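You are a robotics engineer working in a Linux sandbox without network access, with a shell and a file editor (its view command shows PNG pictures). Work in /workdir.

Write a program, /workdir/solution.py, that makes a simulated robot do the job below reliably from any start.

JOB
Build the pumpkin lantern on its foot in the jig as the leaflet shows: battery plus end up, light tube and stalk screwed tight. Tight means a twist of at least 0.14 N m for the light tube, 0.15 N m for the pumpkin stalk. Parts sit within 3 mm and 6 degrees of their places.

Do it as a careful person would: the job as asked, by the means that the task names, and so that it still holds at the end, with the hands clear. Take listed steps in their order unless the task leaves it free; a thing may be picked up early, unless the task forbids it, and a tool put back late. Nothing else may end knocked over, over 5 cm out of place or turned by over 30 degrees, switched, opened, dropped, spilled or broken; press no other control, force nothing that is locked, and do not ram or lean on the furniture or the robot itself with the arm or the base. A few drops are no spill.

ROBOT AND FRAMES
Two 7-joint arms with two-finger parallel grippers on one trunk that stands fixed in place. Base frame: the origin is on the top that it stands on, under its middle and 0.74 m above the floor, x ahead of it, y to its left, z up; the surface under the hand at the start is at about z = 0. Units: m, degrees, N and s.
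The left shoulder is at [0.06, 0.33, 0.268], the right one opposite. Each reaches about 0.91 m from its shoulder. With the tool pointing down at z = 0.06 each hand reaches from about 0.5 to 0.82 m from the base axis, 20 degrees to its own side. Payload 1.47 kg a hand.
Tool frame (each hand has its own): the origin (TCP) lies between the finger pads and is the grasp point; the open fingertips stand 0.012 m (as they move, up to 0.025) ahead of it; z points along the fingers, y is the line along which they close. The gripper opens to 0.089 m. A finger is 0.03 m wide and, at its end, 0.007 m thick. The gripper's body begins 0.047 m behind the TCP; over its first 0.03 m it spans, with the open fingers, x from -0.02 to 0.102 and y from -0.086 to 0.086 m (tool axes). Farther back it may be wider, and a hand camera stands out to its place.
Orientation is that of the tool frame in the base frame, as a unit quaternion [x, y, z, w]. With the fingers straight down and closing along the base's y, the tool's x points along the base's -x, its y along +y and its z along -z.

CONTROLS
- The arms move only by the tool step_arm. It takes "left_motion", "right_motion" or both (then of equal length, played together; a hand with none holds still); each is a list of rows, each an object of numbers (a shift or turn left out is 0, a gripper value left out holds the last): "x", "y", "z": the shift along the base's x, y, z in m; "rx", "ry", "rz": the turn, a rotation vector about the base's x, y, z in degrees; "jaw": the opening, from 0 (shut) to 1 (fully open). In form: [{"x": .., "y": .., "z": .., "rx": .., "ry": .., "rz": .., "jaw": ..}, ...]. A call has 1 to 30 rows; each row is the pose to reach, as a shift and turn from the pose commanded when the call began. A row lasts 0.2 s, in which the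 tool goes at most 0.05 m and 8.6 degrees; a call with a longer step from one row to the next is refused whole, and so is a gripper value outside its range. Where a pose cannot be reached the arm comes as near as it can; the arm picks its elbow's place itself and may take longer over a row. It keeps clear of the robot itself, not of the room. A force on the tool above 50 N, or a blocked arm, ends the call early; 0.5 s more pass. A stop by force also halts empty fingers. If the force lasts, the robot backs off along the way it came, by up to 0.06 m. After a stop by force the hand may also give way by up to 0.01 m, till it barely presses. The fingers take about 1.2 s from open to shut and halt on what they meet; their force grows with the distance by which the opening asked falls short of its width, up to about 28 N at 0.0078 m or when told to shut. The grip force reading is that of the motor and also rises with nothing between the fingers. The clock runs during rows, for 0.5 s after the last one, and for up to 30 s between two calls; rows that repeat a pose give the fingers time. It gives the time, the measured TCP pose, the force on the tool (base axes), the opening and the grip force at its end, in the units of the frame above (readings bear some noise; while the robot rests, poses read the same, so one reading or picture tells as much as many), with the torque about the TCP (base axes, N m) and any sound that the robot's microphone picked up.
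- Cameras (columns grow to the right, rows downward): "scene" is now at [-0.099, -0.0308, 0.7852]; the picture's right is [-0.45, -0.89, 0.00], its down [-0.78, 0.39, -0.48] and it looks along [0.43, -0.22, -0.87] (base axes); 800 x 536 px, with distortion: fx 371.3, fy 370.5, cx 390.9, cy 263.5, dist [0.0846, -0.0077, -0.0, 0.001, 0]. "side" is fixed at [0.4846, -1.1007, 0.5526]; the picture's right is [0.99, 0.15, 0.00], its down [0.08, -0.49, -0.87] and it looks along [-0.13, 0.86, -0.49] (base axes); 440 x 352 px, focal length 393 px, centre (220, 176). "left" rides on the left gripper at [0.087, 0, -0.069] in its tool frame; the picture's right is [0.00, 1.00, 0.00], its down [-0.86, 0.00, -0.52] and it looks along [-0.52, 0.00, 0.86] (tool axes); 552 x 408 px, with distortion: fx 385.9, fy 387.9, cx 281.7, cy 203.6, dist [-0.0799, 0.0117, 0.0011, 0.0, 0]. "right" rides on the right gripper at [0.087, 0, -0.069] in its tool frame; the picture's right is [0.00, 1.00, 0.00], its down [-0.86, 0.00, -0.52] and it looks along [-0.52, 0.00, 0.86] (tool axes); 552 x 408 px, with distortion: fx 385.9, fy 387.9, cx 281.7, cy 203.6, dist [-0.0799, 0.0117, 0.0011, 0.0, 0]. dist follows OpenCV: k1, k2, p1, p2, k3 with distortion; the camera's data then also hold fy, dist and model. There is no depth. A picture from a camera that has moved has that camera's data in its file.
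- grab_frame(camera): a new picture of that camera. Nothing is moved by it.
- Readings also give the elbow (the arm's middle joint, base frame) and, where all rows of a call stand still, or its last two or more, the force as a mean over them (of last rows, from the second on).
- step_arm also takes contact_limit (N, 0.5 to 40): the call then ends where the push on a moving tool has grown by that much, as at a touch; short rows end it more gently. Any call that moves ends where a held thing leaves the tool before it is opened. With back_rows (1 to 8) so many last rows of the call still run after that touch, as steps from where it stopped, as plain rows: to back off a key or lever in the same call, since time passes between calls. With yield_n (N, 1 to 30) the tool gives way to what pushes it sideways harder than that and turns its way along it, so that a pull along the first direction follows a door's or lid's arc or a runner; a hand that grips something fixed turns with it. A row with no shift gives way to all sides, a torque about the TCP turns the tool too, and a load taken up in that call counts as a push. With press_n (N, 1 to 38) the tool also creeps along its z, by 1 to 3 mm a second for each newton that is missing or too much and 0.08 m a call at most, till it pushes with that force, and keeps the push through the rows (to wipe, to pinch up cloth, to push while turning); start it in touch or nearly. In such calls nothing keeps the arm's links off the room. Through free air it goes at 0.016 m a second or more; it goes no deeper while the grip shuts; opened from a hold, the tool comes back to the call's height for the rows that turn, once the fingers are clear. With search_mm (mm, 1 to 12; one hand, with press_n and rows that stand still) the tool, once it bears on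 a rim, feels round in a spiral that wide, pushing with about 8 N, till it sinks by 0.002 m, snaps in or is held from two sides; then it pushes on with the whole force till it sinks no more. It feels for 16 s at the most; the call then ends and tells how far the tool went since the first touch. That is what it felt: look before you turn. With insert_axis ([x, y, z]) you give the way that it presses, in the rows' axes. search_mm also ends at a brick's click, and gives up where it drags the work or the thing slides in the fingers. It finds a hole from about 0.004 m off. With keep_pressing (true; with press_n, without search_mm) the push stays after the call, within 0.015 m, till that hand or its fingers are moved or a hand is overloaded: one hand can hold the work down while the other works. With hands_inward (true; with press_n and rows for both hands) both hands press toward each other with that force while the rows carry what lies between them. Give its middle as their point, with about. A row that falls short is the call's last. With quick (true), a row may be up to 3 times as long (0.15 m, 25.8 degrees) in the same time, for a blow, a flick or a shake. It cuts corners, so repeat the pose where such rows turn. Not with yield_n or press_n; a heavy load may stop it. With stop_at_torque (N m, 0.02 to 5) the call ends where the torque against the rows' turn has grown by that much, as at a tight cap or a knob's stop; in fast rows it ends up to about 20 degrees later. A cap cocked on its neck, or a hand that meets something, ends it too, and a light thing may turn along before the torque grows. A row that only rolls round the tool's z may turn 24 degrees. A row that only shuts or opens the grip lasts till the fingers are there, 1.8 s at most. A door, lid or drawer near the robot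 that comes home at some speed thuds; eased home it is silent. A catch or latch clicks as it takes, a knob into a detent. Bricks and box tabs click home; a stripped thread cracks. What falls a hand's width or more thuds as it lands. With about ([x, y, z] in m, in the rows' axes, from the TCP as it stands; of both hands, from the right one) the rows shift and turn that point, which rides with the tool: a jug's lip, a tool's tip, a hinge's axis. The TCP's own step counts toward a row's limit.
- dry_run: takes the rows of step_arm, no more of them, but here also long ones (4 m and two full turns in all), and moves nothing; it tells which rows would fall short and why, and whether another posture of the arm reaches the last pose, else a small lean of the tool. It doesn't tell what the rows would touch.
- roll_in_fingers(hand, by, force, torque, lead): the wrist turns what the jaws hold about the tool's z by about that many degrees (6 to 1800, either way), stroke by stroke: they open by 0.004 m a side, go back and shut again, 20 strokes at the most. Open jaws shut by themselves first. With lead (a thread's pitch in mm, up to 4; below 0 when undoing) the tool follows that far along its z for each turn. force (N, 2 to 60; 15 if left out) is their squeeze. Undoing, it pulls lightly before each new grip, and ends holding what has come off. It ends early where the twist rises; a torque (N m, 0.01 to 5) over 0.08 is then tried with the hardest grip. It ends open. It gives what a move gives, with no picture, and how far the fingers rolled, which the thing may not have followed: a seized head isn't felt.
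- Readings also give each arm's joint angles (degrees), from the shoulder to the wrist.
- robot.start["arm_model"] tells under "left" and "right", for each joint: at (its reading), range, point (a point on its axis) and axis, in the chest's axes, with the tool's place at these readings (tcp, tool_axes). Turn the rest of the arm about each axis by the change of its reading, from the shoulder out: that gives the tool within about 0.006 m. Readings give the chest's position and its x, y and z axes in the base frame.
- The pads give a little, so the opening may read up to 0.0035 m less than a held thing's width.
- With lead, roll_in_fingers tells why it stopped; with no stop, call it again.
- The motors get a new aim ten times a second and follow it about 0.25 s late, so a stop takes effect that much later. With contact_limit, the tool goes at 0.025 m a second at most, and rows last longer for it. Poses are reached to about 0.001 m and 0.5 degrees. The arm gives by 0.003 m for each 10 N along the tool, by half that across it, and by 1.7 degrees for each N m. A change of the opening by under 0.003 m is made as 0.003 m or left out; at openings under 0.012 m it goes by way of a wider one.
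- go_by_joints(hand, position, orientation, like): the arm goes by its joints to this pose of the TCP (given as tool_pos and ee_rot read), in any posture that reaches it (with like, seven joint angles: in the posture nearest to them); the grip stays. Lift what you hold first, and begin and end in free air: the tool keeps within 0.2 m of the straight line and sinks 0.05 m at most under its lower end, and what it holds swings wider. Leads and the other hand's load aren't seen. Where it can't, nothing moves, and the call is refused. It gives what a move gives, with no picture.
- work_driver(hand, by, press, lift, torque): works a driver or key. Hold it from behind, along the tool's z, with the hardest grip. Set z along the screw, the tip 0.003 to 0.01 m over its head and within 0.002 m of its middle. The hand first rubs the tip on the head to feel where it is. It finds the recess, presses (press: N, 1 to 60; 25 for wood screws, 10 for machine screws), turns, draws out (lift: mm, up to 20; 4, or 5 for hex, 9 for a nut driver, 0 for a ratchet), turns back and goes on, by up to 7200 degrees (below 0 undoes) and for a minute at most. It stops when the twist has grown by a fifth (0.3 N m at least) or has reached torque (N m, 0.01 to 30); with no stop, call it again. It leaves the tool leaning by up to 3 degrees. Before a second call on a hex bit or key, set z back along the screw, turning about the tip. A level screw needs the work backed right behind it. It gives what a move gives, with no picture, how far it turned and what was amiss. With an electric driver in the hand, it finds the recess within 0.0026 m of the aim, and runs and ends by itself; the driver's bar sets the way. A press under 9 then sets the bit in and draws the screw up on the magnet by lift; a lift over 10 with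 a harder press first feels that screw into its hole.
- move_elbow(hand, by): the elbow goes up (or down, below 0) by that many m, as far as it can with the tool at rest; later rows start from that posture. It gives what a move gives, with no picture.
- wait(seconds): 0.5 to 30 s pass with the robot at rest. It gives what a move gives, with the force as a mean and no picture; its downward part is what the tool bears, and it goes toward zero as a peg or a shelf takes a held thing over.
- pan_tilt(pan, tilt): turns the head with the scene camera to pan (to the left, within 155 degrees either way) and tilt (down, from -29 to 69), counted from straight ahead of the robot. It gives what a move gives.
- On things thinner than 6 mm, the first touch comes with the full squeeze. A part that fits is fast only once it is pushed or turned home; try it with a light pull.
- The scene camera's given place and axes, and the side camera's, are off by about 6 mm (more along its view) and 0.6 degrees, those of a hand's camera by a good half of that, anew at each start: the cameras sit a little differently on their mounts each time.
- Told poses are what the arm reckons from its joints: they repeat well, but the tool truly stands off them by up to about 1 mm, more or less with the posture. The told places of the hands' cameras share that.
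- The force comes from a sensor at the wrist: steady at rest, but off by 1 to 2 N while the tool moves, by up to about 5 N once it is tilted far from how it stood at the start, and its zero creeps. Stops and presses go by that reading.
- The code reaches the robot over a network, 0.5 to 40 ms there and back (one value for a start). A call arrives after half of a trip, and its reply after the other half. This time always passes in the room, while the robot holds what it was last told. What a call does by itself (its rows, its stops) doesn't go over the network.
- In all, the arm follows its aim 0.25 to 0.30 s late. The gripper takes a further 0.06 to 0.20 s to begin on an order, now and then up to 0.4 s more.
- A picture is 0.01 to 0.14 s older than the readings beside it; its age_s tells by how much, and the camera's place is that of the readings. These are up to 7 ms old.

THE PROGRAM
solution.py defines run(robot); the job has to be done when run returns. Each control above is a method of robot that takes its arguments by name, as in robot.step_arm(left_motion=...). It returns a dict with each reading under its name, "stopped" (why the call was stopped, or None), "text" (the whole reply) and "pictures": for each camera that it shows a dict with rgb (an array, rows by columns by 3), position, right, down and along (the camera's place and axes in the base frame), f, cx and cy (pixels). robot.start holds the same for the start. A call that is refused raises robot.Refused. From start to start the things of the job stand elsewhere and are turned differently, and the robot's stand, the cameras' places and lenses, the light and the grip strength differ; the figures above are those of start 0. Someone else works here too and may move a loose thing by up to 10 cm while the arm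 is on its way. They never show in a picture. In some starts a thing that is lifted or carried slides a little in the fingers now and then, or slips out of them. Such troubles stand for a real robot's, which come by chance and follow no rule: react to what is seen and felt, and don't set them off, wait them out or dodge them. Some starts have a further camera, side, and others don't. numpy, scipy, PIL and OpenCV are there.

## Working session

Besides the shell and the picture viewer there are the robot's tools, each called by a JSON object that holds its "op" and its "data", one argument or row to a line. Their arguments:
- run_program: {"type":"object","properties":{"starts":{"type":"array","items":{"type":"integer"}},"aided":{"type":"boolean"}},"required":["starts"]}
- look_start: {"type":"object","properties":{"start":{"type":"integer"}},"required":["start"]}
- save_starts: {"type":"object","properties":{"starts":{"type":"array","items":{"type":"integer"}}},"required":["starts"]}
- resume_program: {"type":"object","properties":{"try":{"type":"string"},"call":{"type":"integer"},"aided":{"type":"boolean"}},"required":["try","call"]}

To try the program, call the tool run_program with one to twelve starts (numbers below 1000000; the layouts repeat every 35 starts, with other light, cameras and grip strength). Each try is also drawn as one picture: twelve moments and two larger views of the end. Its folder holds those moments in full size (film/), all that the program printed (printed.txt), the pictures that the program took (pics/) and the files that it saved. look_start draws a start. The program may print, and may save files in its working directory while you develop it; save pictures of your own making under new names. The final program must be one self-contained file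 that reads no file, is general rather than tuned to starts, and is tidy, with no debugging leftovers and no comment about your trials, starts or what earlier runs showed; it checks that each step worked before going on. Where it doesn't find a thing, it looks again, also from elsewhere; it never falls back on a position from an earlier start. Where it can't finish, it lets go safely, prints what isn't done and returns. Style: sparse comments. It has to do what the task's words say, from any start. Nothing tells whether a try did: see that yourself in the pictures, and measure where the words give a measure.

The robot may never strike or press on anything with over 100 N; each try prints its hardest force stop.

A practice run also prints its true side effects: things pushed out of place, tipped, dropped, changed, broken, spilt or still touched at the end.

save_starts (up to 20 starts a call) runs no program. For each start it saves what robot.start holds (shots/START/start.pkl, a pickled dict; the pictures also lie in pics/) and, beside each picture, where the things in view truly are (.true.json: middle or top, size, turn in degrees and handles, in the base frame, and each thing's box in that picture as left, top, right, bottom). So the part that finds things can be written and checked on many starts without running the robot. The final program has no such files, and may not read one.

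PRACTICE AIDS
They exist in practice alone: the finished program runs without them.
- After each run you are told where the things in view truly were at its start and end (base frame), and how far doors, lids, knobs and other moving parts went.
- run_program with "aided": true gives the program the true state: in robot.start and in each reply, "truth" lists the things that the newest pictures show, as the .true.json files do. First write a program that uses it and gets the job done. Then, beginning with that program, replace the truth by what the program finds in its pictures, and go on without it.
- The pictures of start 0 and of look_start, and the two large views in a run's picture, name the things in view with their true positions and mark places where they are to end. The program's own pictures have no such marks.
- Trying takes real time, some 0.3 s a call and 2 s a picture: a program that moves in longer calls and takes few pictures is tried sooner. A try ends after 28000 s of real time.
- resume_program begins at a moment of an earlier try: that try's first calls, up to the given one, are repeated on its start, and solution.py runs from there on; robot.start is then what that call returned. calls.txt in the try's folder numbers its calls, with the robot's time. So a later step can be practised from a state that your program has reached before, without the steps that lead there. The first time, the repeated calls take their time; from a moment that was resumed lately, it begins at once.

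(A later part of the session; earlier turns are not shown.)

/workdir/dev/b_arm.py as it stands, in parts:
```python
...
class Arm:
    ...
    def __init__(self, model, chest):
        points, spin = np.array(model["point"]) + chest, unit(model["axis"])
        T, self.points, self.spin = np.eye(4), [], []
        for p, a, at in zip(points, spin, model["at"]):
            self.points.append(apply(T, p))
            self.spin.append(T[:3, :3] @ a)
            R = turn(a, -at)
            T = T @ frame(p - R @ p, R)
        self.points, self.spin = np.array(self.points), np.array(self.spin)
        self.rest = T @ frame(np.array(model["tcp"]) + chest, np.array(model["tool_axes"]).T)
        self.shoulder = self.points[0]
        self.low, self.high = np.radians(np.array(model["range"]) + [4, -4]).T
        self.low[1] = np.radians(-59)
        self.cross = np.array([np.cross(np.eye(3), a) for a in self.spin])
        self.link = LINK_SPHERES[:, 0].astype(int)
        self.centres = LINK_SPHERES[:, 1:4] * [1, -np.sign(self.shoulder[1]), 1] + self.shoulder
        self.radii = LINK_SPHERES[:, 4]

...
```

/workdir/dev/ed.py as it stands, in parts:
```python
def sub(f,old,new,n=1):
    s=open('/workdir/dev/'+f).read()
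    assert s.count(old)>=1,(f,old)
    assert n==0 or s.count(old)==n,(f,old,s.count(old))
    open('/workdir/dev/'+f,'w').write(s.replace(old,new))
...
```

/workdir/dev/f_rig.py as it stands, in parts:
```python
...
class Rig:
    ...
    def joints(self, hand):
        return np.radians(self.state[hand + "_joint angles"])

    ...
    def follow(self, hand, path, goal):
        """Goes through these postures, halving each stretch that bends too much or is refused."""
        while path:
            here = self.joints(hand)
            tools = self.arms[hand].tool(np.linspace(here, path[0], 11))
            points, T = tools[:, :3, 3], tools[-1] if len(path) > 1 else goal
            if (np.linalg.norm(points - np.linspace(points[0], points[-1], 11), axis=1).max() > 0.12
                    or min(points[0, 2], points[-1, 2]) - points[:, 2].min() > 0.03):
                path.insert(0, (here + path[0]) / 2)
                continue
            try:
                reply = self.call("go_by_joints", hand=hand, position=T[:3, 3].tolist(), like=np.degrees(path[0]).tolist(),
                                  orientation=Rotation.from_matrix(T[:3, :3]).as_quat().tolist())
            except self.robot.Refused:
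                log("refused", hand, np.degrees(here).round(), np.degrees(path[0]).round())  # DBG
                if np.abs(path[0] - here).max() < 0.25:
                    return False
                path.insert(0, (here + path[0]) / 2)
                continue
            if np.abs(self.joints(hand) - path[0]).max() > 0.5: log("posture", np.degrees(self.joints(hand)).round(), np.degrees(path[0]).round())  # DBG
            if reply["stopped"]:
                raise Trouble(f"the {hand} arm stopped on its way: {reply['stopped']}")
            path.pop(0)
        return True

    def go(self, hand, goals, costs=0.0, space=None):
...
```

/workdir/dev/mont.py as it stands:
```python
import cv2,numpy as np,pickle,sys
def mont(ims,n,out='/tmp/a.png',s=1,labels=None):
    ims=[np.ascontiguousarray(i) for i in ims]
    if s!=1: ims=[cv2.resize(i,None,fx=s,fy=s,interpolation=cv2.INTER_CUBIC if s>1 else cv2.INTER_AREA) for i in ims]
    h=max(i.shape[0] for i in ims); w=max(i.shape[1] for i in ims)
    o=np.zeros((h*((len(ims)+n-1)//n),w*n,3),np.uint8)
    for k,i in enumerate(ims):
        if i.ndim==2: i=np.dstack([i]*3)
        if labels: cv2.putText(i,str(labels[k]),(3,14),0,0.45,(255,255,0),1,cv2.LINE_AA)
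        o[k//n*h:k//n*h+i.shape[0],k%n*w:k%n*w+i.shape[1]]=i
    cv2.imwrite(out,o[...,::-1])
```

```bash
cd /workdir; python3 - <<'E'
import glob,re,numpy as np
rows=[]
for f in glob.glob('runs/0[23]*/moves.txt'):
    prev=None
    for l in open(f):
        a=[eval(x) for x in re.findall(r'\[[^\]]*\]',l)]
        if 'go_by_joints' in l and len(a)==3 and a[2] and prev:
            h=0 if ' left ' in l else 1
            rows.append((f[5:17],float(l.split()[0]),h,np.array(prev[h]),np.array(a[h]),np.array(a[2])))
        prev=a
for r in sorted(rows,key=lambda r:r[5][1]):
    if r[5][1]<=-55: print(r[0],r[1],r[2],r[5],r[4]-r[5])
E
```

```text
032_start11/ 764.4 1 [148 -68  39 160 -10  81  57] [-1  0  0  0  1  0 -1]
032_start7/m 32.9 1 [-43 -68 -20 128 -42  95 107] [-1  0  0  0  0 -1  0]
032_start7/m 73.6 0 [ 74 -68  21 123  -9  88 -55] [  -4   31    9  -27  172 -175  190]
032_start7/m 85.2 0 [102 -68   3 123  20 102 -40] [-2  0  0  0  1  0 -1]
032_start7/m 91.2 0 [ 84 -68 -10 111 -31 118 -77] [-28   5  -1   2  13 -11 -20]
032_start11/ 757.4 1 [ 97 -67   0 130   1  72  97] [  41   27   -7  -29  152 -150 -151]
032_start7/m 81.7 0 [ 83 -64 -17 122 108  37 -58] [-38   9   5   3  12  28  14]
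032_start12/ 288.4 1 [ 35 -63 -25 132  -2 101  83] [ 1  0  0  1 -1  0  1]
032_start7/m 83.5 0 [ 73 -62  -4 124  70  84 -42] [0 0 0 0 0 0 0]
032_start7/m 38.8 0 [ -2 -61  36 160  33  76 149] [0 0 0 0 0 0 0]
032_start7/m 643.5 1 [ 22 -60 -11 156  58  69 -89] [ 1  0  0  0 -1 -1  0]
037_start33/ 40.6 1 [ 65 -59  21 112   1  84  54] [ 61  14 -14  -3 -38  14  35]
037_start33/ 47.2 1 [-72 -59 -21  99   9  62  61] [0 0 1 0 0 0 0]
037_start33/ 49.4 1 [-96 -59 -29 125 -24  96  58] [0 0 1 0 0 0 0]
037_start33/ 117.6 1 [-94 -59 -14 132   3  42  10] [ -45   31   10  -34 -135 -108  144]
037_start33/ 124.3 1 [-42 -59 -43 108  60  31 -16] [-29  20   0  -2  29  26  -7]
037_start33/ 127.0 1 [-25 -59  14  68  85  20 -25] [ 1  0  1  0 -2 -1  1]
037_start33/ 129.1 1 [ 20 -59  10 127  20  27 -24] [ 0  0  0  1 -1 -1  1]
037_start33/ 366.3 1 [ 36 -59  12 131  -1   6 171] [-1  0  0  0  1  0 -1]
037_start33/ 371.2 1 [-47 -59 -36  90   5  77 120] [-1  1  0  0  1 -1 -1]
037_start33/ 410.8 1 [-79 -59  -7  83 -26  79  71] [-35   6  -8   1  39  -4 -24]
037_start33/ 414.1 1 [-31 -59  19  95 -41  72 116] [ 1  0  0  0 -1  1  1]
037_start33/ 1453.9 1 [-24 -59 -23 110 -25 158  94] [0 0 0 0 0 0 0]
037_start33/ 1476.4 1 [ -8 -59   5  58  12 103  81] [ 25   5  19   0 -31   1  17]
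037_start33/ 1480.0 1 [-88 -59  -8 102 -17  76 128] [-1  0  0  0  1  0  0]
037_start33/ 1557.5 1 [-45 -59   0  74  14  62  81] [ 48   7  20  -2 -66  12  32]
037_start33/ 1648.4 1 [-55 -59  24  84 -30 122 161] [-2  0  0  0  1 -1 -2]
037_start33/ 1737.1 1 [-85 -59 -17 133  -1 113  98] [-1  0  0  0  0  0  0]
037_start33/ 1739.6 1 [-49 -59  29  86   0 111  90] [0 0 1 0 0 0 0]
037_start33/ 1761.2 1 [-20 -59  38 114  38 131  65] [ 1  0  0  0  0 -1  0]
037_start33/ 1763.4 1 [-42 -59   9  97  27 113  98] [0 0 0 0 0 0 0]
037_start33/ 1764.8 1 [-65 -59 -20  80  15  96 130] [-1  1  0 -1  2  0 -1]
037_start33/ 1832.7 1 [-80 -59 -16 131   5  97 112] [-1  0  0  0  1  0  0]
037_start33/ 1834.4 1 [-37 -59  19  87 -39 111  95] [ 3  1  1 -1 -2  1  1]
037_start33/ 1858.0 1 [-65 -59 -12  72  13 139 126] [-1  0 -1  0  0  0 -1]
037_start33/ 1922.4 1 [-56 -59 -28  88  -2 122  68] [-25  12  -3   0  12   2 -21]
037_start33/ 1925.7 1 [  3 -59  20 122  -3  94 125] [-1  0  0  0  0  0 -1]
037_start33/ 1966.6 1 [-66 -59   1 104  -2 119  91] [0 0 0 0 0 0 0]
037_start33/ 1968.0 1 [-33 -59  27 102   4 136  79] [0 0 0 0 0 0 0]
037_start19/ 1099.3 0 [  34  -59  -10  155   31   62 -129] [ 2  0 -1  0 -1  0  1]
033_start7/m 116.9 1 [-87 -59  32 177 -16  87  73] [ 1  1 -2  0 -1  1  1]
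033_start7/m 151.0 0 [  42  -59   24  177   15    7 -145] [ 1  0 -2  0 -4 -1  3]
037_start23/ 472.8 1 [-33 -59  35 129  25  71  66] [ 1  1  0  0 -1  0  1]
037_start33/ 25.8 0 [ 11 -58  -1 160   0  77 121] [0 0 0 0 0 0 0]
037_start33/ 45.7 1 [-57 -58 -30  74  39  98  73] [ 2  0  0  0 -1 -1  0]
037_start33/ 1375.3 1 [-51 -58 -18  68  -3  42  52] [ 0  0  0  0  0  0 -1]
037_start33/ 1584.0 1 [-53 -58 -37  98 -18  78 128] [-5  3 -1  0  6 -2 -4]
037_start18/ 419.2 0 [ 23 -58  43 116 -23 109 -51] [14 11 -3 -1 -7  7 12]
032_start12/ 4.5 0 [-21 -57  39 158  34  74 149] [-1 -1  0 -1  0  0 -1]
037_start33/ 1368.3 1 [ 38 -57  35 128  45  44  67] [ 26  11 -12   2 -33 -10  22]
037_start33/ 1452.2 1 [-69 -57 -13 142 -35 116 100] [-2  0  1  0  0  0 -1]
037_start33/ 1672.1 1 [-18 -57  20 110  12  91  61] [ 58  11 -15  -1 -35   4  36]
032_start11/ 189.2 0 [  82  -57    0  162  -24   54 -128] [0 0 0 0 0 0 0]
032_start11/ 613.3 0 [-25 -57  -2 164  -4  72  69] [ 1 -1  0  1  0  0  1]
032_start11/ 762.3 1 [159 -57  23 139  50  29   3] [-1  0  1 -1  3  1 -1]
032_start8/m 5.8 0 [  68  -57  -39  158  -34   74 -149] [-1  0  1  0  1  0  0]
032_start7/m 799.2 1 [102 -57  14 149 -14  95  -4] [-3  0  1  0  1  0 -2]
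037_start33/ 373.0 1 [-59 -56 -36 141   4 114 126] [0 0 0 1 0 0 0]
037_start33/ 1478.2 1 [-36 -56   8  80 -18  90 113] [-1  0  0  0  1 -1 -1]
037_start33/ 1582.5 1 [-49 -56  -7  88   1  90 124] [-1  0  0  0  1  0 -1]
032_start16/ 27.4 0 [-23 -56  40 157  34  73 149] [1 0 0 0 0 0 0]
037_start19/ 1421.8 0 [  9 -56   3 167   1  88 114] [ 1  0 -1  0 -1  0  0]
032_start20/ 6.4 0 [-22 -56  40 157  34  73 149] [0 0 0 0 0 0 0]
037_start21/ 211.0 0 [  30  -56    1  125   17   81 -124] [ -40   26   15  -27 -161 -169  159]
032_start7/m 163.9 1 [ 18 -56   7  85 -42  67  38] [ 0  0  0  0  0  0 -1]
032_start7/m 434.2 0 [ 37 -56   2 164   4  70 -58] [0 0 0 0 0 0 0]
032_start3/m 29.9 1 [-22 -56  39 157  34  73 149] [0 0 0 0 0 0 0]
037_start33/ 1279.4 0 [  74  -55   -1  141   12  116 -148] [0 0 0 0 0 0 0]
037_start33/ 1373.2 1 [-22 -55  -8  83   1  40  61] [0 0 0 1 0 0 0]
037_start33/ 1646.3 1 [-124  -55  -15   96  -45  110  115] [0 0 0 0 0 0 0]
037_start33/ 1676.7 1 [-65 -55 -11  75 -54 132  88] [-2  1  0  0  1 -2 -1]
037_start33/ 1855.9 1 [ -9 -55  30 102  23 129 120] [-1  0  0  0  0  0 -1]
037_start33/ 1965.1 1 [-84 -55 -25 141  15  99  61] [ 0  0  0  0 -1  1  0]
033_start9/m 30.3 1 [ 16 -55   1 164   2  69 151] [1 0 0 0 0 0 0]
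032_start11/ 32.9 1 [  5 -55  40 156  35  73 148] [ 0  0  0  0  0 -1  0]
032_start11/ 57.1 1 [ 49 -55   2 145   9  84 -52] [-1  1  0  0  0  0  0]
032_start11/ 770.5 1 [104 -55   5 167  13  94 -13] [-2  0  2  0  1  0 -2]
037_start17/ 59.5 0 [ 57 -55   0 146   0  79   0] [-2  0  1  0  1  0 -1]
033_start12/ 4.6 0 [-17 -55  36 158  31  71 152] [0 0 0 0 0 1 0]
032_start4/m 3.9 1 [-24 -55  40 151  29  84 149] [0 0 0 0 0 0 0]
037_start21/ 30.8 1 [-16 -55  35 158  30  72 152] [0 0 1 0 0 0 0]
037_start23/ 24.3 0 [-16 -55  35 158  30  72 152] [0 0 1 0 0 0 0]
032_start7/m 160.3 1 [-87 -55  -3 103  -5  72 107] [0 0 0 0 0 0 0]
032_start3/m 521.2 0 [ 20 -55   0 160  35  39 -51] [ 0  0  0  0 -1  0  1]
```

```bash
cd /workdir/dev; cat ed.py; cat t_cover.py; cat v_last.py; cat t_det.py; python3 - <<'E'
from ed import *
sub('b_arm.py','self.low[1] = np.radians(-59)','self.low[1] = np.radians(-54)')
sub('f_rig.py','''            path.pop(0)
        return True
''','''            if np.abs(self.joints(hand) - path.pop(0)).max() > 0.45:
                return False
        return True
''')
sub('f_rig.py','''"""Goes through these postures, halving each stretch that bends too much or is refused."""''','''"""Goes through these postures, halving each stretch that bends too much or is refused; False if one is missed."""''')
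E
cut -c1-200 ../runs/037_start18/log.txt | grep -v "forces\|tighten\|] grip" | tail -80
```

```text
def sub(f,old,new,n=1):
    s=open('/workdir/dev/'+f).read()
    assert s.count(old)>=1,(f,old)
    assert n==0 or s.count(old)==n,(f,old,s.count(old))
    open('/workdir/dev/'+f,'w').write(s.replace(old,new))
def between(f,a,b,new):
    s=open('/workdir/dev/'+f).read()
    i=s.index(a); j=s.index(b,i) if b else len(s)
    open('/workdir/dev/'+f,'w').write(s[:i]+new+s[j:])
import sys; sys.path.insert(0,'/workdir/dev')
from world import *
from multiprocessing import Pool
def one(a):
    s,n=a
    j=world(s); rng=np.random.default_rng(s); out=[]; base=list(j.things)
    while len(out)<n:
        k=KINDS[rng.integers(6)]; src=[t for t in base if t.kind is k][0]; ref=base[rng.integers(len(base))]
        c=ref.centre()[:2]+rng.uniform(-0.13,0.13,2); r=rng.integers(len(k.rests))
        t=Thing(k,flat(*c,rng.uniform(0,360))@k.rests[r],0.9); t.shown=1
        j.things=[u for u in base if u is not src]
        P=apply(t.pose,k.points); sp=j.space('left')
        if sp.tree.query(P)[0].min()<0.003 or np.hypot(*c)<0.05 or min(np.linalg.norm(P[:,:2]-j.arms[h].shoulder[:2],axis=1).min() for h in HANDS)<0.07 or not j.on_table(t.centre()[None])[0]: continue
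        if np.linalg.norm(c-j.foot['left'][:2,3])<0.06: continue
        j.things.append(t); t0=time.time(); p=j.plan_pick(t,HANDS); alone=True
        if p is None:
            j.things=[t]; alone=j.plan_pick(t,HANDS) is not None
        d=dict(mast=np.hypot(*c),base=min(np.linalg.norm(c-j.arms[h].shoulder[:2]) for h in HANDS),**{nm:cKDTree(j.solids[nm]).query(P)[0].min() for nm in ('wood','leaflet')})
        out.append((s,k.name,r,p is not None,alone,t.pose,d,time.time()-t0))
    return out
if __name__=='__main__':
    with Pool(int(sys.argv[2]) if len(sys.argv)>2 else 4) as p: R_=sum(p.map(one,[(s,int(sys.argv[1])) for s in range(35)]),[])
    pickle.dump(R_,open('/tmp/cover.pkl','wb'))
    for k in KINDS:
        for r in range(len(k.rests)):
            x=[o for o in R_ if o[1]==k.name and o[2]==r]
            print(k.name,r,len(x),'noplan',sum(not o[3] for o in x),'even alone',sum(not o[4] for o in x),f't {np.mean([o[-1] for o in x]):.1f}')
            for o in [o for o in x if not o[4]][:6]: print('     ',o[0],o[5][:2,3],{a:round(float(b),3) for a,b in o[6].items()})
import sys,glob,cv2,os
from mont import mont
ims=[];lab=[]
for a in sys.argv[1:]:
    run,*ix=a.split(':'); fs=[f for f in sorted(glob.glob(f'/workdir/runs/{run}/pics/*.png'),key=lambda f:int(os.path.basename(f).split('_')[0]))]
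    for i in ix:
        f=fs[int(i)]; im=cv2.imread(f)[...,::-1]; ims.append(cv2.resize(im,(480,355))); lab.append(run[4:]+' '+os.path.basename(f))
mont(ims,3,labels=lab)
from data import *
NAME={'battery':BATTERY,'pumpkin lobe':LOBE,'light tube':TUBE,'pumpkin crown':CROWN,'pumpkin leaf':LEAF,'pumpkin stalk':STALK}
def mid(t):
    V=t.kind.shape.vertices; return apply(t.pose,(V.min(0)+V.max(0))/2)
class R: pass
for s in map(int,sys.argv[1:]):
    P,L,F=load(s); r=R(); r.start=pickle.load(open(f'/workdir/shots/{s}/start.pkl','rb'))
    sc=Scene(r); sc.set_leaflet((L[0,3],L[1,3],bearing(L[:3,0]))); sc.foot=F
    t0=time.time()
    for p in P: sc.observe([p])
    print(s,'time',round(time.time()-t0,1),len(P),'wood',len(sc.solids['wood']))
    rest=list(sc.things); o=''
    for t in truth(s):
        if t['name'] not in NAME: continue
        c=[u for u in rest if u.kind is NAME[t['name']] and np.linalg.norm(mid(u)-t['centre'])<0.03]
        if not c: o+=f" MISS {t['name']}{t['centre']};"; continue
        u=min(c,key=lambda u:np.linalg.norm(mid(u)-t['centre'])); rest.remove(u)
        o+=f" {u.kind.name[:4]} {np.linalg.norm(mid(u)-t['centre'])*1000:.0f}mm q{u.quality:.2f} t{angle(u.pose[:3,2],EZ):.0f}/{t['tilt']}"+(f" x{angle(u.pose[:3,0],-EZ):.0f}" if u.kind is LOBE else '')+';'
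    print(o); print('  extra',[(u.kind.name,mid(u),round(u.quality,2)) for u in rest])
[2195] pick stalk right q0.72 d0.0 a0.0 tilt4 w0.023 False [ 0.46 -0.12  0.01] [ 3.31 15.  ] | err [-0.33 -0.57  0.19] tilt 94/92
[2205] held stalk right ['r'] q0.42 s0.98 [-1.58 -0.19  2.83] [-2.16  3.08  0.3 ] | err [-1.84 -0.97 -2.97] tilt 97/93
[2212] held stalk right ['r', 'l'] q0.44 s0.61 [ 0.15  0.1  -0.29] [-0.1  -1.07  3.48] | err [-0.51 -0.16  0.17] tilt 93/93
[2239] pick stalk right q0.62 d1.0 a0.4 tilt54 w0.023 False [ 0.46 -0.12  0.01] [-0.18  8.65] | err [-0.35 -0.76 -0.32] tilt 94/92
[2252] pick stalk right q0.62 d0.0 a0.0 tilt4 w0.023 False [ 0.46 -0.12  0.01] [ 2.83 15.  ] | err [-0.35 -0.76 -0.32] tilt 94/92
[2263] held stalk right ['r'] q0.34 s0.97 [-0.2   0.    0.88] [-2.47  0.67  4.39] | err [ 0.24 -0.44 -1.78] tilt 95/93
[2270] held stalk right ['r', 'l'] q0.51 s0.61 [-0.42 -0.2   1.05] [ 0.96 -1.96  3.91] | err [-0.9  -0.33 -2.07] tilt 92/93
[2278] TROUBLE add the stalk could not be taken in a way that serves | fetch:1982 < add:2187
[2278] === add stalk 1
[2289] pick stalk right q0.73 d0.0 a0.0 tilt4 w0.023 False [ 0.49 -0.09  0.01] [ 2.57 15.  ] | err [-0.4  -0.39 -0.54] tilt 94/92
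[2300] held stalk right ['r'] q0.35 s0.98 [-0.25  0.28  0.13] [-1.09  0.06  2.84] | err [-0.83 -0.86 -0.69] tilt 94/92
[2307] held stalk right ['r', 'l'] q0.52 s0.62 [-0.21  0.07  0.4 ] [-0.07 -2.78  2.74] | err [-0.89 -0.65 -1.04] tilt 91/92
[2326] pick stalk right q0.72 d0.0 a0.0 tilt4 w0.023 False [ 0.49 -0.12  0.01] [ 2.93 15.  ] | err [-0.62 -0.99 -0.17] tilt 94/92
[2337] held stalk right ['r'] q0.34 s0.97 [-0.39  0.04  0.68] [ 0.73 -0.09  3.58] | err [-0.84 -0.8  -1.29] tilt 94/93
[2343] held stalk right ['r', 'l'] q0.44 s0.61 [ 0.11 -0.1   0.66] [ 0.03 -2.49  2.87] | err [-0.59 -0.31 -1.2 ] tilt 92/93
[2361] pick stalk right q0.74 d0.0 a0.0 tilt4 w0.023 False [ 0.49 -0.12  0.01] [ 3.33 15.  ] | err [-0.39 -1.08  0.08] tilt 94/92
[2372] held stalk right ['r'] q0.35 s0.98 [-0.7  -0.37  1.77] [-0.08  0.85  1.13] | err [-0.78 -0.42 -2.  ] tilt 95/93
[2379] held stalk right ['r', 'l'] q0.51 s0.62 [0.13 0.1  0.63] [ 0.06 -1.75  1.96] | err [ 0.13 -0.23 -0.92] tilt 92/93
[2398] pick stalk right q0.71 d0.0 a0.0 tilt4 w0.023 False [ 0.49 -0.12  0.01] [ 3.38 15.  ] | err [-0.9  -0.53  0.25] tilt 94/92
[2409] held stalk right ['r'] q0.34 s0.97 [-0.2  -0.23  0.57] [-2.49  1.72  1.98] | err [-0.65 -0.23 -0.37] tilt 96/93
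[2416] held stalk right ['r', 'l'] q0.50 s0.61 [-0.72 -0.11  1.44] [ 0.02 -1.41  3.57] | err [-0.79 -0.78 -1.4 ] tilt 93/93
[2434] pick stalk right q0.72 d0.0 a0.0 tilt4 w0.023 False [ 0.49 -0.09  0.01] [ 1.85 15.  ] | err [ 0.32 -1.14 -1.18] tilt 94/92
[2445] held stalk right ['r'] q0.35 s0.97 [-0.22  0.12  0.43] [-3.61  1.55  3.44] | err [-1.12 -1.27 -1.65] tilt 96/92
[2452] held stalk right ['r', 'l'] q0.51 s0.62 [ 0.32 -0.08  0.08] [-1.07 -2.38  2.  ] | err [ 0.05  0.31 -1.46] tilt 92/92
[2460] TROUBLE add the stalk could not be taken in a way that serves | fetch:1982 < add:2187
[2460] === add stalk 1
[2470] pick stalk right q0.74 d0.0 a0.0 tilt4 w0.023 False [ 0.46 -0.12  0.01] [ 2.67 15.  ] | err [-0.26 -0.58 -0.49] tilt 94/92
[2481] held stalk right ['r'] q0.33 s0.99 [-0.61 -0.13  0.78] [-0.11 -0.82 -0.02] | err [-0.73 -0.28 -1.75] tilt 93/93
[2487] held stalk right ['r', 'l'] q0.46 s0.62 [-0.15  0.07  0.63] [ 0.22 -1.85  3.11] | err [-0.17 -0.18 -1.71] tilt 92/93
[2506] pick stalk right q0.72 d0.0 a0.0 tilt4 w0.023 False [ 0.49 -0.09  0.01] [ 3.33 15.  ] | err [-0.55  0.36  0.13] tilt 94/92
[2516] held stalk right ['r'] q0.35 s0.98 [-1.27 -0.04  1.95] [0.27 2.46 1.92] | err [-1.59 -0.9  -2.02] tilt 96/93
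[2523] held stalk right ['r', 'l'] q0.49 s0.61 [-0.23 -0.36  0.35] [ 1.12 -1.01  0.6 ] | err [-1.18  0.13 -0.47] tilt 93/93
[2542] pick stalk right q0.74 d0.0 a0.0 tilt4 w0.023 False [ 0.46 -0.12  0.01] [ 2. 15.] | err [-0.07 -0.6  -1.03] tilt 94/92
[2552] held stalk right ['r'] q0.31 s0.97 [-0.63 -0.21  0.2 ] [0.06 0.85 3.5 ] | err [-0.73 -0.82 -2.24] tilt 95/92
[2559] held stalk right ['r', 'l'] q0.53 s0.61 [ 0.3  -0.4  -0.76] [-0.03 -1.36  1.06] | err [-0.39  0.1  -0.5 ] tilt 93/92
[2578] pick stalk right q0.73 d0.0 a0.0 tilt4 w0.023 False [ 0.49 -0.09  0.01] [ 3.53 15.  ] | err [-0.2  -0.3   0.34] tilt 94/92
[2589] held stalk right ['r'] q0.41 s0.99 [-1.89 -0.2   3.14] [ 0.99  3.95 -0.03] | err [-1.84 -1.24 -3.7 ] tilt 98/93
[2595] held stalk right ['r', 'l'] q0.44 s0.61 [-0.47 -0.25  1.44] [ 1.32 -0.67  3.25] | err [-0.83 -0.29 -2.05] tilt 93/93
[2614] pick stalk right q0.73 d0.0 a0.0 tilt4 w0.023 False [ 0.43 -0.12  0.01] [ 2.99 15.  ] | err [-0.19 -0.6  -0.22] tilt 94/92
[2624] held stalk right ['r'] q0.41 s0.99 [-1.94 -0.11  2.49] [1.76 3.83 1.66] | err [-1.43 -1.28 -3.4 ] tilt 98/93
[2631] held stalk right ['r', 'l'] q0.54 s0.62 [ 0.03 -0.23 -0.04] [-1.22 -1.58  1.09] | err [-0.25  0.14 -0.93] tilt 92/93
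[2640] TROUBLE add the stalk could not be taken in a way that serves | fetch:1982 < add:2187
[2640] === add stalk 1
[2650] pick stalk right q0.74 d0.0 a0.0 tilt4 w0.023 False [ 0.43 -0.12  0.01] [ 3.01 15.  ] | err [-0.18 -0.31 -0.14] tilt 94/92
[2660] held stalk right ['r'] q0.41 s0.94 [-2.   -0.01  2.48] [0.46 3.43 2.89] | err [-1.87 -1.78 -2.86] tilt 97/92
[2666] held stalk right ['r', 'l'] q0.55 s0.61 [-0.44 -0.09  0.29] [-0.99 -1.82  3.1 ] | err [-0.9  -0.67 -0.74] tilt 92/92
[2693] pick stalk right q0.64 d1.2 a0.5 tilt54 w0.023 False [ 0.46 -0.12  0.01] [-0.36  8.53] | err [ 0.3  -0.42 -0.56] tilt 94/92
[2706] pick stalk right q0.64 d0.0 a0.0 tilt4 w0.023 False [ 0.46 -0.12  0.01] [ 2.71 15.  ] | err [ 0.3  -0.42 -0.56] tilt 94/92
[2716] held stalk right ['r'] q0.31 s0.96 [-1.01  0.06 -0.32] [0.6  1.26 4.44] | err [-0.73 -0.82 -0.14] tilt 95/93
[2723] held stalk right ['r', 'l'] q0.49 s0.61 [-0.76 -0.17  0.12] [ 2.02 -1.67  2.05] | err [-0.82 -0.38 -0.67] tilt 92/93
[2743] pick stalk right q0.73 d0.0 a0.0 tilt4 w0.023 False [ 0.43 -0.12  0.01] [ 3.13 15.  ] | err [-0.62  0.13 -0.07] tilt 94/92
[2752] held stalk right ['r'] q0.41 s0.96 [-2.35 -0.09  2.63] [0.21 3.88 1.39] | err [-1.79 -1.65 -2.95] tilt 98/93
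[2759] held stalk right ['r', 'l'] q0.37 s0.62 [-0.39  0.19  0.68] [-1.44 -2.09  2.27] | err [-0.26 -0.57 -1.04] tilt 92/93
[2759] TROUBLE examine the stalk is not seen in the right hand | examine:1762
[2777] pick stalk right q0.74 d0.0 a0.0 tilt4 w0.023 False [ 0.43 -0.12  0.01] [ 3.04 15.  ] | err [-0.5  -1.19 -0.13] tilt 94/92
[2787] held stalk right ['r'] q0.37 s0.97 [-0.22 -0.14  0.48] [-1.23  0.57  3.19] | err [-0.85 -0.1  -0.99] tilt 95/93
[2794] held stalk right ['r', 'l'] q0.56 s0.61 [-0.37 -0.28  0.33] [-0.03 -1.57  3.3 ] | err [-1.14 -0.21 -0.95] tilt 93/93
[2812] pick stalk right q0.74 d0.0 a0.0 tilt4 w0.023 False [ 0.46 -0.12  0.01] [ 2.31 15.  ] | err [-0.17 -1.39 -0.9 ] tilt 94/92
[2823] held stalk right ['r'] q0.39 s0.99 [-1.14 -0.23  1.57] [0.02 1.93 0.1 ] | err [-1.89 -1.07 -2.86] tilt 96/93
[2830] held stalk right ['r', 'l'] q0.46 s0.62 [ 0.55  0.2  -0.3 ] [-0.98 -2.26  2.57] | err [-0.47 -0.3  -1.04] tilt 92/93
[2838] TROUBLE add the stalk could not be taken in a way that serves | fetch:1982 < add:2187
[2838] === add stalk 1
[2848] pick stalk right q0.74 d0.0 a0.0 tilt4 w0.023 False [ 0.46 -0.12  0.01] [ 2.64 15.  ] | err [-0.96 -1.27 -0.47] tilt 94/92
[2858] held stalk right ['r'] q0.43 s0.98 [-0.38 -0.45  0.68] [ 0.08 -0.6   0.76] | err [-0.68 -0.65 -1.69] tilt 94/93
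[2865] held stalk right ['r', 'l'] q0.51 s0.61 [0.2  0.02 0.21] [ 0.12 -1.61  2.27] | err [-0.04 -0.63 -1.29] tilt 93/93
[2883] pick stalk right q0.72 d0.0 a0.0 tilt4 w0.023 False [ 0.49 -0.09  0.01] [ 3.16 15.  ] | err [-0.28 -1.24  0.06] tilt 94/92
[2894] held stalk right ['r'] q0.35 s0.97 [-0.48  0.2   1.28] [-1.65  1.19  3.82] | err [-0.73 -0.96 -1.22] tilt 95/93
[2901] held stalk right ['r', 'l'] q0.54 s0.60 [-0.11 -0.24  0.78] [ 1.15 -1.75  4.67] | err [-0.84 -0.33 -0.79] tilt 92/93
[2919] pick stalk right q0.73 d0.0 a0.0 tilt4 w0.023 False [ 0.49 -0.09  0.01] [ 3.1 15. ] | err [-0.76 -0.32 -0.1 ] tilt 94/92
[2931] held stalk right ['r'] q0.37 s0.98 [-0.69 -0.28  1.87] [-1.1   4.03  1.32] | err [-1.19 -0.65 -2.08] tilt 98/93
[2938] held stalk right ['r', 'l'] q0.44 s0.61 [-0.15 -0.16  0.98] [-0.04 -2.02  4.33] | err [-0.69 -0.25 -1.34] tilt 92/93
[2956] pick stalk right q0.73 d0.0 a0.0 tilt4 w0.023 False [ 0.46 -0.12  0.01] [ 3.22 15.  ] | err [-0.53 -0.29  0.05] tilt 94/92
[2966] held stalk right ['r'] q0.36 s0.93 [-1.8   0.36  3.12] [-2.13  4.48  4.13] | err [-1.98 -1.87 -3.58] tilt 98/93
[2972] held stalk right ['r', 'l'] q0.48 s0.61 [ 0.06 -0.27  0.67] [-0.29 -0.65  2.73] | err [-1.21 -0.17 -1.14] tilt 93/93
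[2991] pick stalk right q0.72 d0.0 a0.0 tilt4 w0.023 False [ 0.46 -0.12  0.01] [ 2.82 15.  ] | err [ 0.02 -0.55 -0.35] tilt 94/92
[3001] held stalk right ['r'] q0.37 s0.99 [-1.76  0.07  1.83] [0.41 4.45 1.05] | err [-1.61 -1.03 -2.57] tilt 98/93
[3008] held stalk right ['r', 'l'] q0.47 s0.61 [-0.71  0.07  0.53] [ 0.06 -1.79  3.96] | err [-0.83 -0.34 -1.38] tilt 92/93
[3017] TROUBLE add the stalk could not be taken in a way that serves | fetch:1982 < add:2187
[3020] cpu 432.263765216 wall 2779.141222000122 3627.8245837688446 MB 923
[3020] TROUBLE run None | 
```

```bash
cd /workdir/dev; cut -c1-200 ../runs/037_start22/log.txt | grep -v "forces\|tighten\|] grip" | head -70; tail -22 ../runs/037_start22/printed.txt | cut -c1-400
```

```text
[0] === add battery 0
[20] fingers 0.061918110913073074 1.0
[20] cal left 5 0.96 [-1.03  0.95 -2.71] [ 0.31  0.5  -0.41] [279.87 -49.32  -0.04] 29.998827847108732
[38] fingers 0.10109872772204294 0.984375
[38] cal right 5 0.96 [ 1.58 -1.59 -0.94] [ 0.27 -0.02  0.11] [279.7  -49.45  -0.05] 30.046614523198507
[80] === add battery 11
[95] pick battery right q0.82 d0.8 a0.0 tilt0 w0.014 True [0.14 0.1  0.02] [ 8.97 15.  ] | err [ 0.5   0.94 -0.75] tilt 0/0
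[103] DROP battery [ 0.26 -0.01  0.14] [ 0.01 -0.02  0.  ]
[105] TROUBLE add the battery slipped out of the right hand | call:1025 < jaw:1169 < cut:2316 < travel:1122 < hover:2027 < hover:2319 < bring:2034 < add:2188
[105] === add battery 10
[122] TROUBLE add no way was found to grip the battery | pick:1697 < fetch:1974 < add:2187
[122] === add battery 11
[155] nudge left [0.23 0.01 0.01] [0.06 0.05 0.  ] 24.99999999999999
[164] TROUBLE add no way was found to grip the battery | pick:1697 < fetch:1974 < add:2187
[164] === add battery 11
[199] nudge right [0.24 0.03 0.01] [0.07 0.03 0.  ] 0.0
[208] TROUBLE add no way was found to grip the battery | pick:1697 < fetch:1974 < add:2187
[208] === add battery 11
[237] nudge right [0.26 0.03 0.01] [0.07 0.03 0.  ] 0.0
[244] TROUBLE add no way was found to grip the battery | pick:1697 < fetch:1974 < add:2187
[244] === add battery 11
[281] nudge right [0.26 0.03 0.01] [0.07 0.03 0.  ] 0.0
[289] TROUBLE add no way was found to grip the battery | pick:1697 < fetch:1974 < add:2187
[289] === add battery 11
[324] nudge left [0.26 0.03 0.01] [0.07 0.03 0.  ] 0.0
[331] TROUBLE add no way was found to grip the battery | pick:1697 < fetch:1974 < add:2187
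[331] === add battery 11
[367] nudge right [0.26 0.03 0.01] [0.07 0.03 0.  ] 0.0
[375] TROUBLE add no way was found to grip the battery | pick:1697 < fetch:1974 < add:2187
[375] === add battery 11
[406] nudge right [0.26 0.03 0.01] [0.07 0.03 0.  ] 24.99999999999999
[414] TROUBLE add no way was found to grip the battery | pick:1697 < fetch:1974 < add:2187
[418] cpu 180.407539167 wall 2805.4937982559204 557.696480512619 MB 813
[418] TROUBLE run None | 
add: the battery slipped out of the right hand
add: no way was found to grip the battery
add: no way was found to grip the battery
add: no way was found to grip the battery
add: no way was found to grip the battery
add: no way was found to grip the battery
add: no way was found to grip the battery
add: no way was found to grip the battery
add: no way was found to grip the battery
Not done: the battery is not on; the light tube is not on; the lobe is not on; the crown is not on; the leaf is not on; the stalk is not on
```

```bash
cd /workdir/dev; python3 v_last.py 037_start22:-1:-2:-3:-4:-5:-6
```

```text
(no output)
```

View /tmp/a.png

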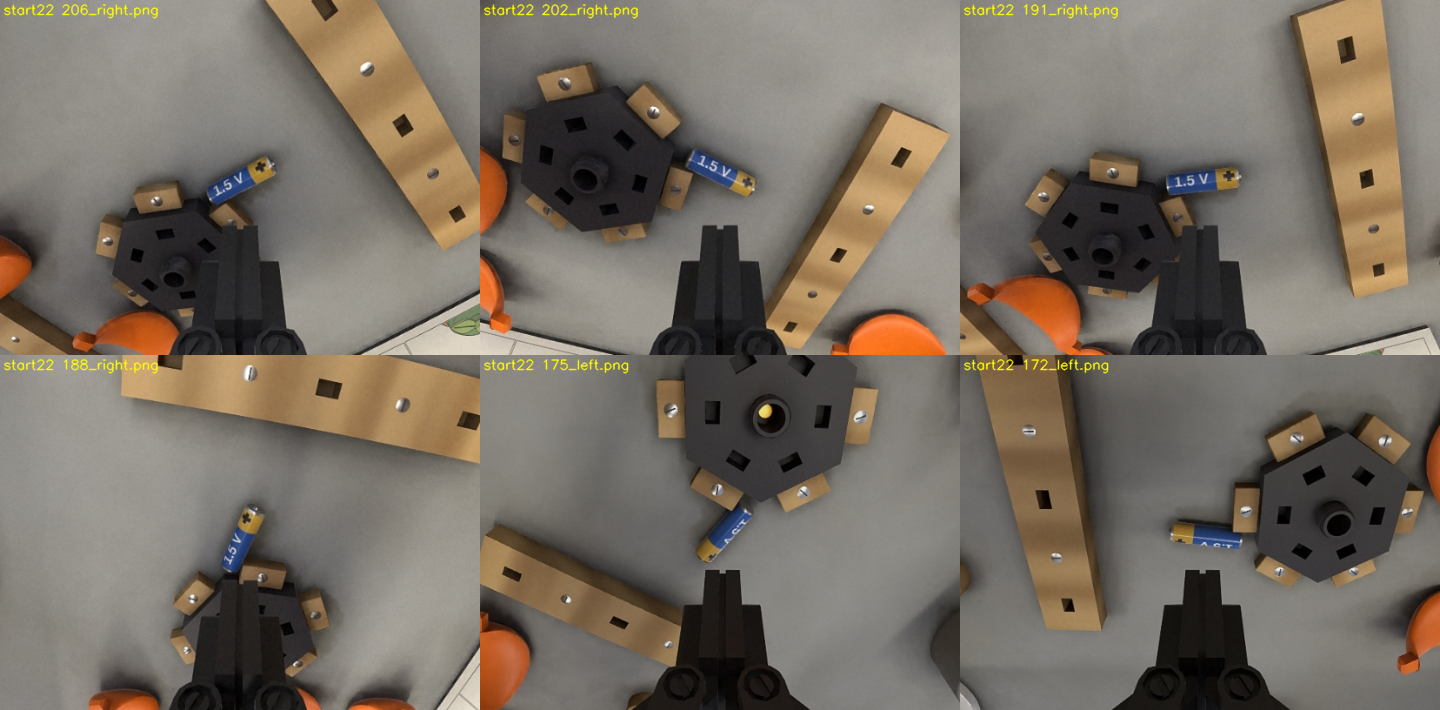

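```bash
cd /workdir/dev; cut -c1-180 ../runs/037_start17/log.txt | grep -v "forces\|tighten\|] grip" | tail -42; echo; cut -c1-180 ../runs/037_start23/log.txt | grep -v "forces\|tighten\|] grip" | tail -50; python3 v_last.py 037_start17:-1:-2:-3 037_start23:-1:-2:-3
```

```text
[196] refused right [ 45.   1.   3. 137.   0.  42.  92.] [ 52.   1.   4. 143.   7.   1.  37.]
[208] held battery right ['l', 'r'] q0.86 s0.95 [-2.74  0.28  3.08] [-0.04  0.44  0.33] | err [-0.33 -0.84  0.13] tilt 20/20
[224] held battery left ['l'] q0.89 s0.96 [-0.24  0.24  0.02] [ 0.02 -0.19 -0.  ] | err [ 0.47  0.36 -0.32] tilt 0/1
[231] down left [ 0.24 -0.74 -0.14] F [-0.2  0.2  0.5] M [ 0.01 -0.02  0.  ] 0.0137 True []
[235] yaws [(' leaf', -142.0), (' tube', 16.0), (' foot', -45.0)] -44.9
[235] review [('battery', 0.79)]
[235] === add light tube 11
[248] pick light tube right q0.61 d1.1 a0.4 tilt0 w0.032 False [ 0.76 -0.31  0.02] [ 8.34 15.  ] | err [0.52 1.18 0.05] tilt 90/90
[257] refused right [  3.  57.  -2.  19.   2. 104.  77.] [  22.  -27.   -2.  146.   72.   80. -117.]
[257] refused right [  3.  57.  -2.  19.   2. 104.  77.] [ 12.  15.  -2.  83.  37.  92. -20.]
[257] refused right [  3.  57.  -2.  19.   2. 104.  77.] [ 7. 36. -2. 51. 20. 98. 28.]
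[272] held light tube right ['l', 'r'] q0.80 s0.95 [ 1.07  0.36 -0.21] [-0.13  0.53  0.7 ] | err [ 0.49 -0.44 -0.64] tilt 19/20
[283] DROP light tube [ 0.35 -0.15  0.2 ] [ 0.   -0.01 -0.  ]
[286] TROUBLE add the light tube slipped out of the left hand | call:1025 < jaw:1169 < cut:2316 < travel:1122 < hover:2027 < hover:2319 < bring:2034 < add:2188
[286] === add light tube 10
[312] pick light tube right q0.72 d17.8 a0.2 tilt0 w0.032 True [ 0.35 -0.16  0.07] [15. 15.] | err [-0.78  0.76 -0.73] tilt 0/0
[320] pick light tube right q0.78 d0.3 a0.1 tilt0 w0.032 True [ 0.35 -0.16  0.07] [15. 15.] | err [-0.96  0.51 -0.89] tilt 0/0
[329] DROP light tube [ 0.36 -0.17  0.17] [ 0.01 -0.01  0.  ]
[332] TROUBLE add the light tube slipped out of the right hand | call:1025 < jaw:1169 < cut:2316 < travel:1122 < hover:2027 < hover:2319 < bring:2034 < add:2188
[332] === add light tube 10
[383] pick light tube right q0.72 d0.0 a0.0 tilt0 w0.032 True [ 0.45 -0.02  0.05] [15. 15.] | err [-8.6  19.21 49.54] tilt 0/90
[389] TROUBLE add the right hand closed to 0 mm, not 32 mm | grip:1627 < pick:1688 < fetch:1974 < add:2187
[390] === add light tube 13
[402] pick light tube right q0.72 d0.0 a0.0 tilt0 w0.032 True [ 0.45 -0.02  0.05] [15. 15.] | err [-8.6  19.21 49.54] tilt 0/90
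[410] TROUBLE add the right hand closed to 0 mm, not 32 mm | grip:1627 < pick:1688 < fetch:1974 < add:2187
[412] === add light tube 13
[422] pick light tube right q0.72 d0.0 a0.0 tilt0 w0.032 True [ 0.45 -0.02  0.05] [15. 15.] | err [-8.6  19.21 49.54] tilt 0/90
[429] TROUBLE add the right hand closed to 0 mm, not 32 mm | grip:1627 < pick:1688 < fetch:1974 < add:2187
[431] === add light tube 13
[445] pick light tube left q0.72 d0.0 a0.0 tilt0 w0.032 True [ 0.45 -0.02  0.05] [ 8.65 15.  ] | err [-8.6  19.21 49.54] tilt 0/90
[452] TROUBLE add the left hand closed to 0 mm, not 32 mm | grip:1627 < pick:1688 < fetch:1974 < add:2187
[454] === add light tube 13
[465] pick light tube left q0.72 d0.0 a0.0 tilt0 w0.032 True [ 0.45 -0.02  0.05] [12.63 15.  ] | err [-8.6  19.21 49.54] tilt 0/90
[472] TROUBLE add the left hand closed to 0 mm, not 32 mm | grip:1627 < pick:1688 < fetch:1974 < add:2187
[474] === add light tube 13
[485] pick light tube left q0.72 d0.0 a0.0 tilt0 w0.032 True [ 0.45 -0.02  0.05] [15. 15.] | err [-8.6  19.21 49.54] tilt 0/90
[492] TROUBLE add the left hand closed to 0 mm, not 32 mm | grip:1627 < pick:1688 < fetch:1974 < add:2187
[493] === add light tube 13
[509] pick light tube right q0.72 d0.0 a0.0 tilt0 w0.032 True [ 0.45 -0.02  0.05] [ 8.65 15.  ] | err [-8.6  19.21 49.54] tilt 0/90
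[515] TROUBLE add the right hand closed to 0 mm, not 32 mm | grip:1627 < pick:1688 < fetch:1974 < add:2187
[522] cpu 111.896221537 wall 2801.979826450348 587.651373386383 MB 437
[522] TROUBLE run None | 

[104] TROUBLE add the battery slipped out of the left hand | call:1025 < jaw:1169 < cut:2316 < travel:1122 < hover:2027 < hover:2319 < bring:2034 < add:2188
[104] === add battery 10
[121] pick battery left q0.64 d1.4 a0.3 tilt0 w0.014 False [0.48 0.26 0.01] [1.49 5.87] | err [-1.15  0.82 -0.69] tilt 90/90
[137] held battery left ['r', 'l'] q0.53 s0.95 [-12.65  -0.76   4.85] [-0.64 24.47 -0.63] | err [ -1.32 -11.51   2.71] tilt 69/51
[137] TROUBLE add the battery has slid in the left hand | hand_over:1825 < fetch:1978 < add:2187
[137] === add battery 10
[144] held battery left ['r', 'l'] q0.75 s0.99 [ 0.38 -0.14 -0.7 ] [-0.15  0.39 -0.87] | err [-2.75 -6.63  9.28] tilt 33/14
[156] DROP battery [0.41 0.12 0.18] [-0.  0. -0.]
[159] TROUBLE add the battery slipped out of the right hand | call:1025 < jaw:1169 < cut:2316 < travel:1122 < hover:2027 < hover:2319 < bring:2034 < add:2188
[159] === add battery 10
[178] pick battery left q0.66 d1.7 a0.7 tilt0 w0.014 False [0.4  0.08 0.01] [ 2.43 14.73] | err [-0.62  0.29  0.37] tilt 90/90
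[195] held battery left ['r', 'l'] q0.86 s0.97 [ 0.02 -0.13  0.34] [ 0.02 -0.09  0.11] | err [-0.39  0.52 -0.76] tilt 20/20
[208] held battery right ['r'] q0.91 s0.97 [-1.37 -0.02 -0.03] [-0.1  -0.85 -0.05] | err [-0.14  1.52 -0.28] tilt 1/0
[214] down right [-0.2   0.37 -0.5 ] F [-0.1  0.5  0.9] M [0.03 0.02 0.  ] 0.014 True []
[219] yaws [(' leaf', 36.0), (' tube', 90.0), (' foot', -135.0)] -135.0
[219] review [('battery', 0.73)]
[219] === add light tube 11
[232] pick light tube left q0.75 d1.6 a0.5 tilt30 w0.032 False [0.29 0.36 0.02] [ 5.01 15.  ] | err [-1.65  1.18 -0.79] tilt 90/90
[254] held light tube left ['l', 'r'] q0.85 s0.94 [-0.94 -0.36 -0.57] [-0.1  -2.99 -0.35] | err [-0.23  0.31 -1.42] tilt 3/3
[272] pick light tube left q0.77 d0.4 a0.1 tilt0 w0.032 True [0.45 0.58 0.05] [15. 15.] | err [-0.74  0.4  -1.17] tilt 0/0
[281] DROP light tube [0.43 0.27 0.18] [-0.01 -0.02 -0.  ]
[284] TROUBLE add the light tube slipped out of the left hand | call:1025 < jaw:1169 < cut:2316 < travel:1122 < hover:2027 < hover:2319 < bring:2034 < add:2188
[284] === add light tube 10
[302] pick light tube left q0.74 d3.3 a0.1 tilt0 w0.032 True [0.43 0.27 0.05] [15. 15.] | err [-1.13  1.36 -1.78] tilt 0/0
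[310] DROP light tube [0.42 0.26 0.17] [-0.01 -0.01  0.  ]
[313] TROUBLE add the light tube slipped out of the left hand | call:1025 < jaw:1169 < cut:2316 < travel:1122 < hover:2027 < hover:2319 < bring:2034 < add:2188
[313] === add light tube 9
[379] TROUBLE add no loose light tube was found | fetch:1973 < add:2187
[379] === add light tube 10
[392] TROUBLE add no way was found to grip the light tube | pick:1697 < fetch:1974 < add:2187
[392] === add light tube 11
[405] pick lobe left q0.84 d1.3 a1.6 tilt11 w0.012 False [0.67 0.25 0.02] [15. 15.] | err [-1.05  1.02 -1.03] tilt 101/79
[419] held lobe left ['l'] q0.82 s0.71 [-0.53 -1.04 -0.36] [ 0.16 -0.22  1.07] | err [-0.12  0.91 -0.95] tilt 80/101
[457] nudge left [0.61 0.13 0.02] [0.04 0.03 0.  ] 0.0
[467] TROUBLE add no way was found to grip the light tube | pick:1697 < fetch:1974 < add:2187
[467] === add light tube 11
[482] TROUBLE add no way was found to grip the light tube | pick:1697 < fetch:1974 < add:2187
[482] === add light tube 11
[537] nudge right [0.63 0.15 0.02] [0.06 0.05 0.  ] 24.99999999999999
[549] TROUBLE add no way was found to grip the light tube | pick:1697 < fetch:1974 < add:2187
[549] === add light tube 11
[562] pick light tube left q0.63 d7.7 a3.6 tilt0 w0.032 False [0.68 0.2  0.02] [ 8.52 14.62] | err [-2.64 -0.24  0.27] tilt 90/90
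[572] stopped go_by_joints stopped (left hand): the held thing left the tool; the commanded pose is now the measured one
[572] TROUBLE add the light tube slipped out of the left hand | call:1025 < follow:1137 < travel:1122 < put_down:1869 < fetch:1980 < add:2187
[572] === add light tube 10
[572] stopped go_by_joints stopped (left hand): the held thing left the tool; the commanded pose is now the measured one
[572] posture [-28.  -9.  -1. 148.  -0.  41.  16.] [-50. -22.   0. 128.   0.  74.  16.]
[572] TROUBLE add the left arm stopped on its way: stopped (left hand): the held thing left the tool; the commanded pose is now the measured one | follow:1147 < travel:1122 < make_
[574] cpu 153.950834127 wall 2806.2122197151184 662.0980229377747 MB 577
[574] TROUBLE run None | 
```

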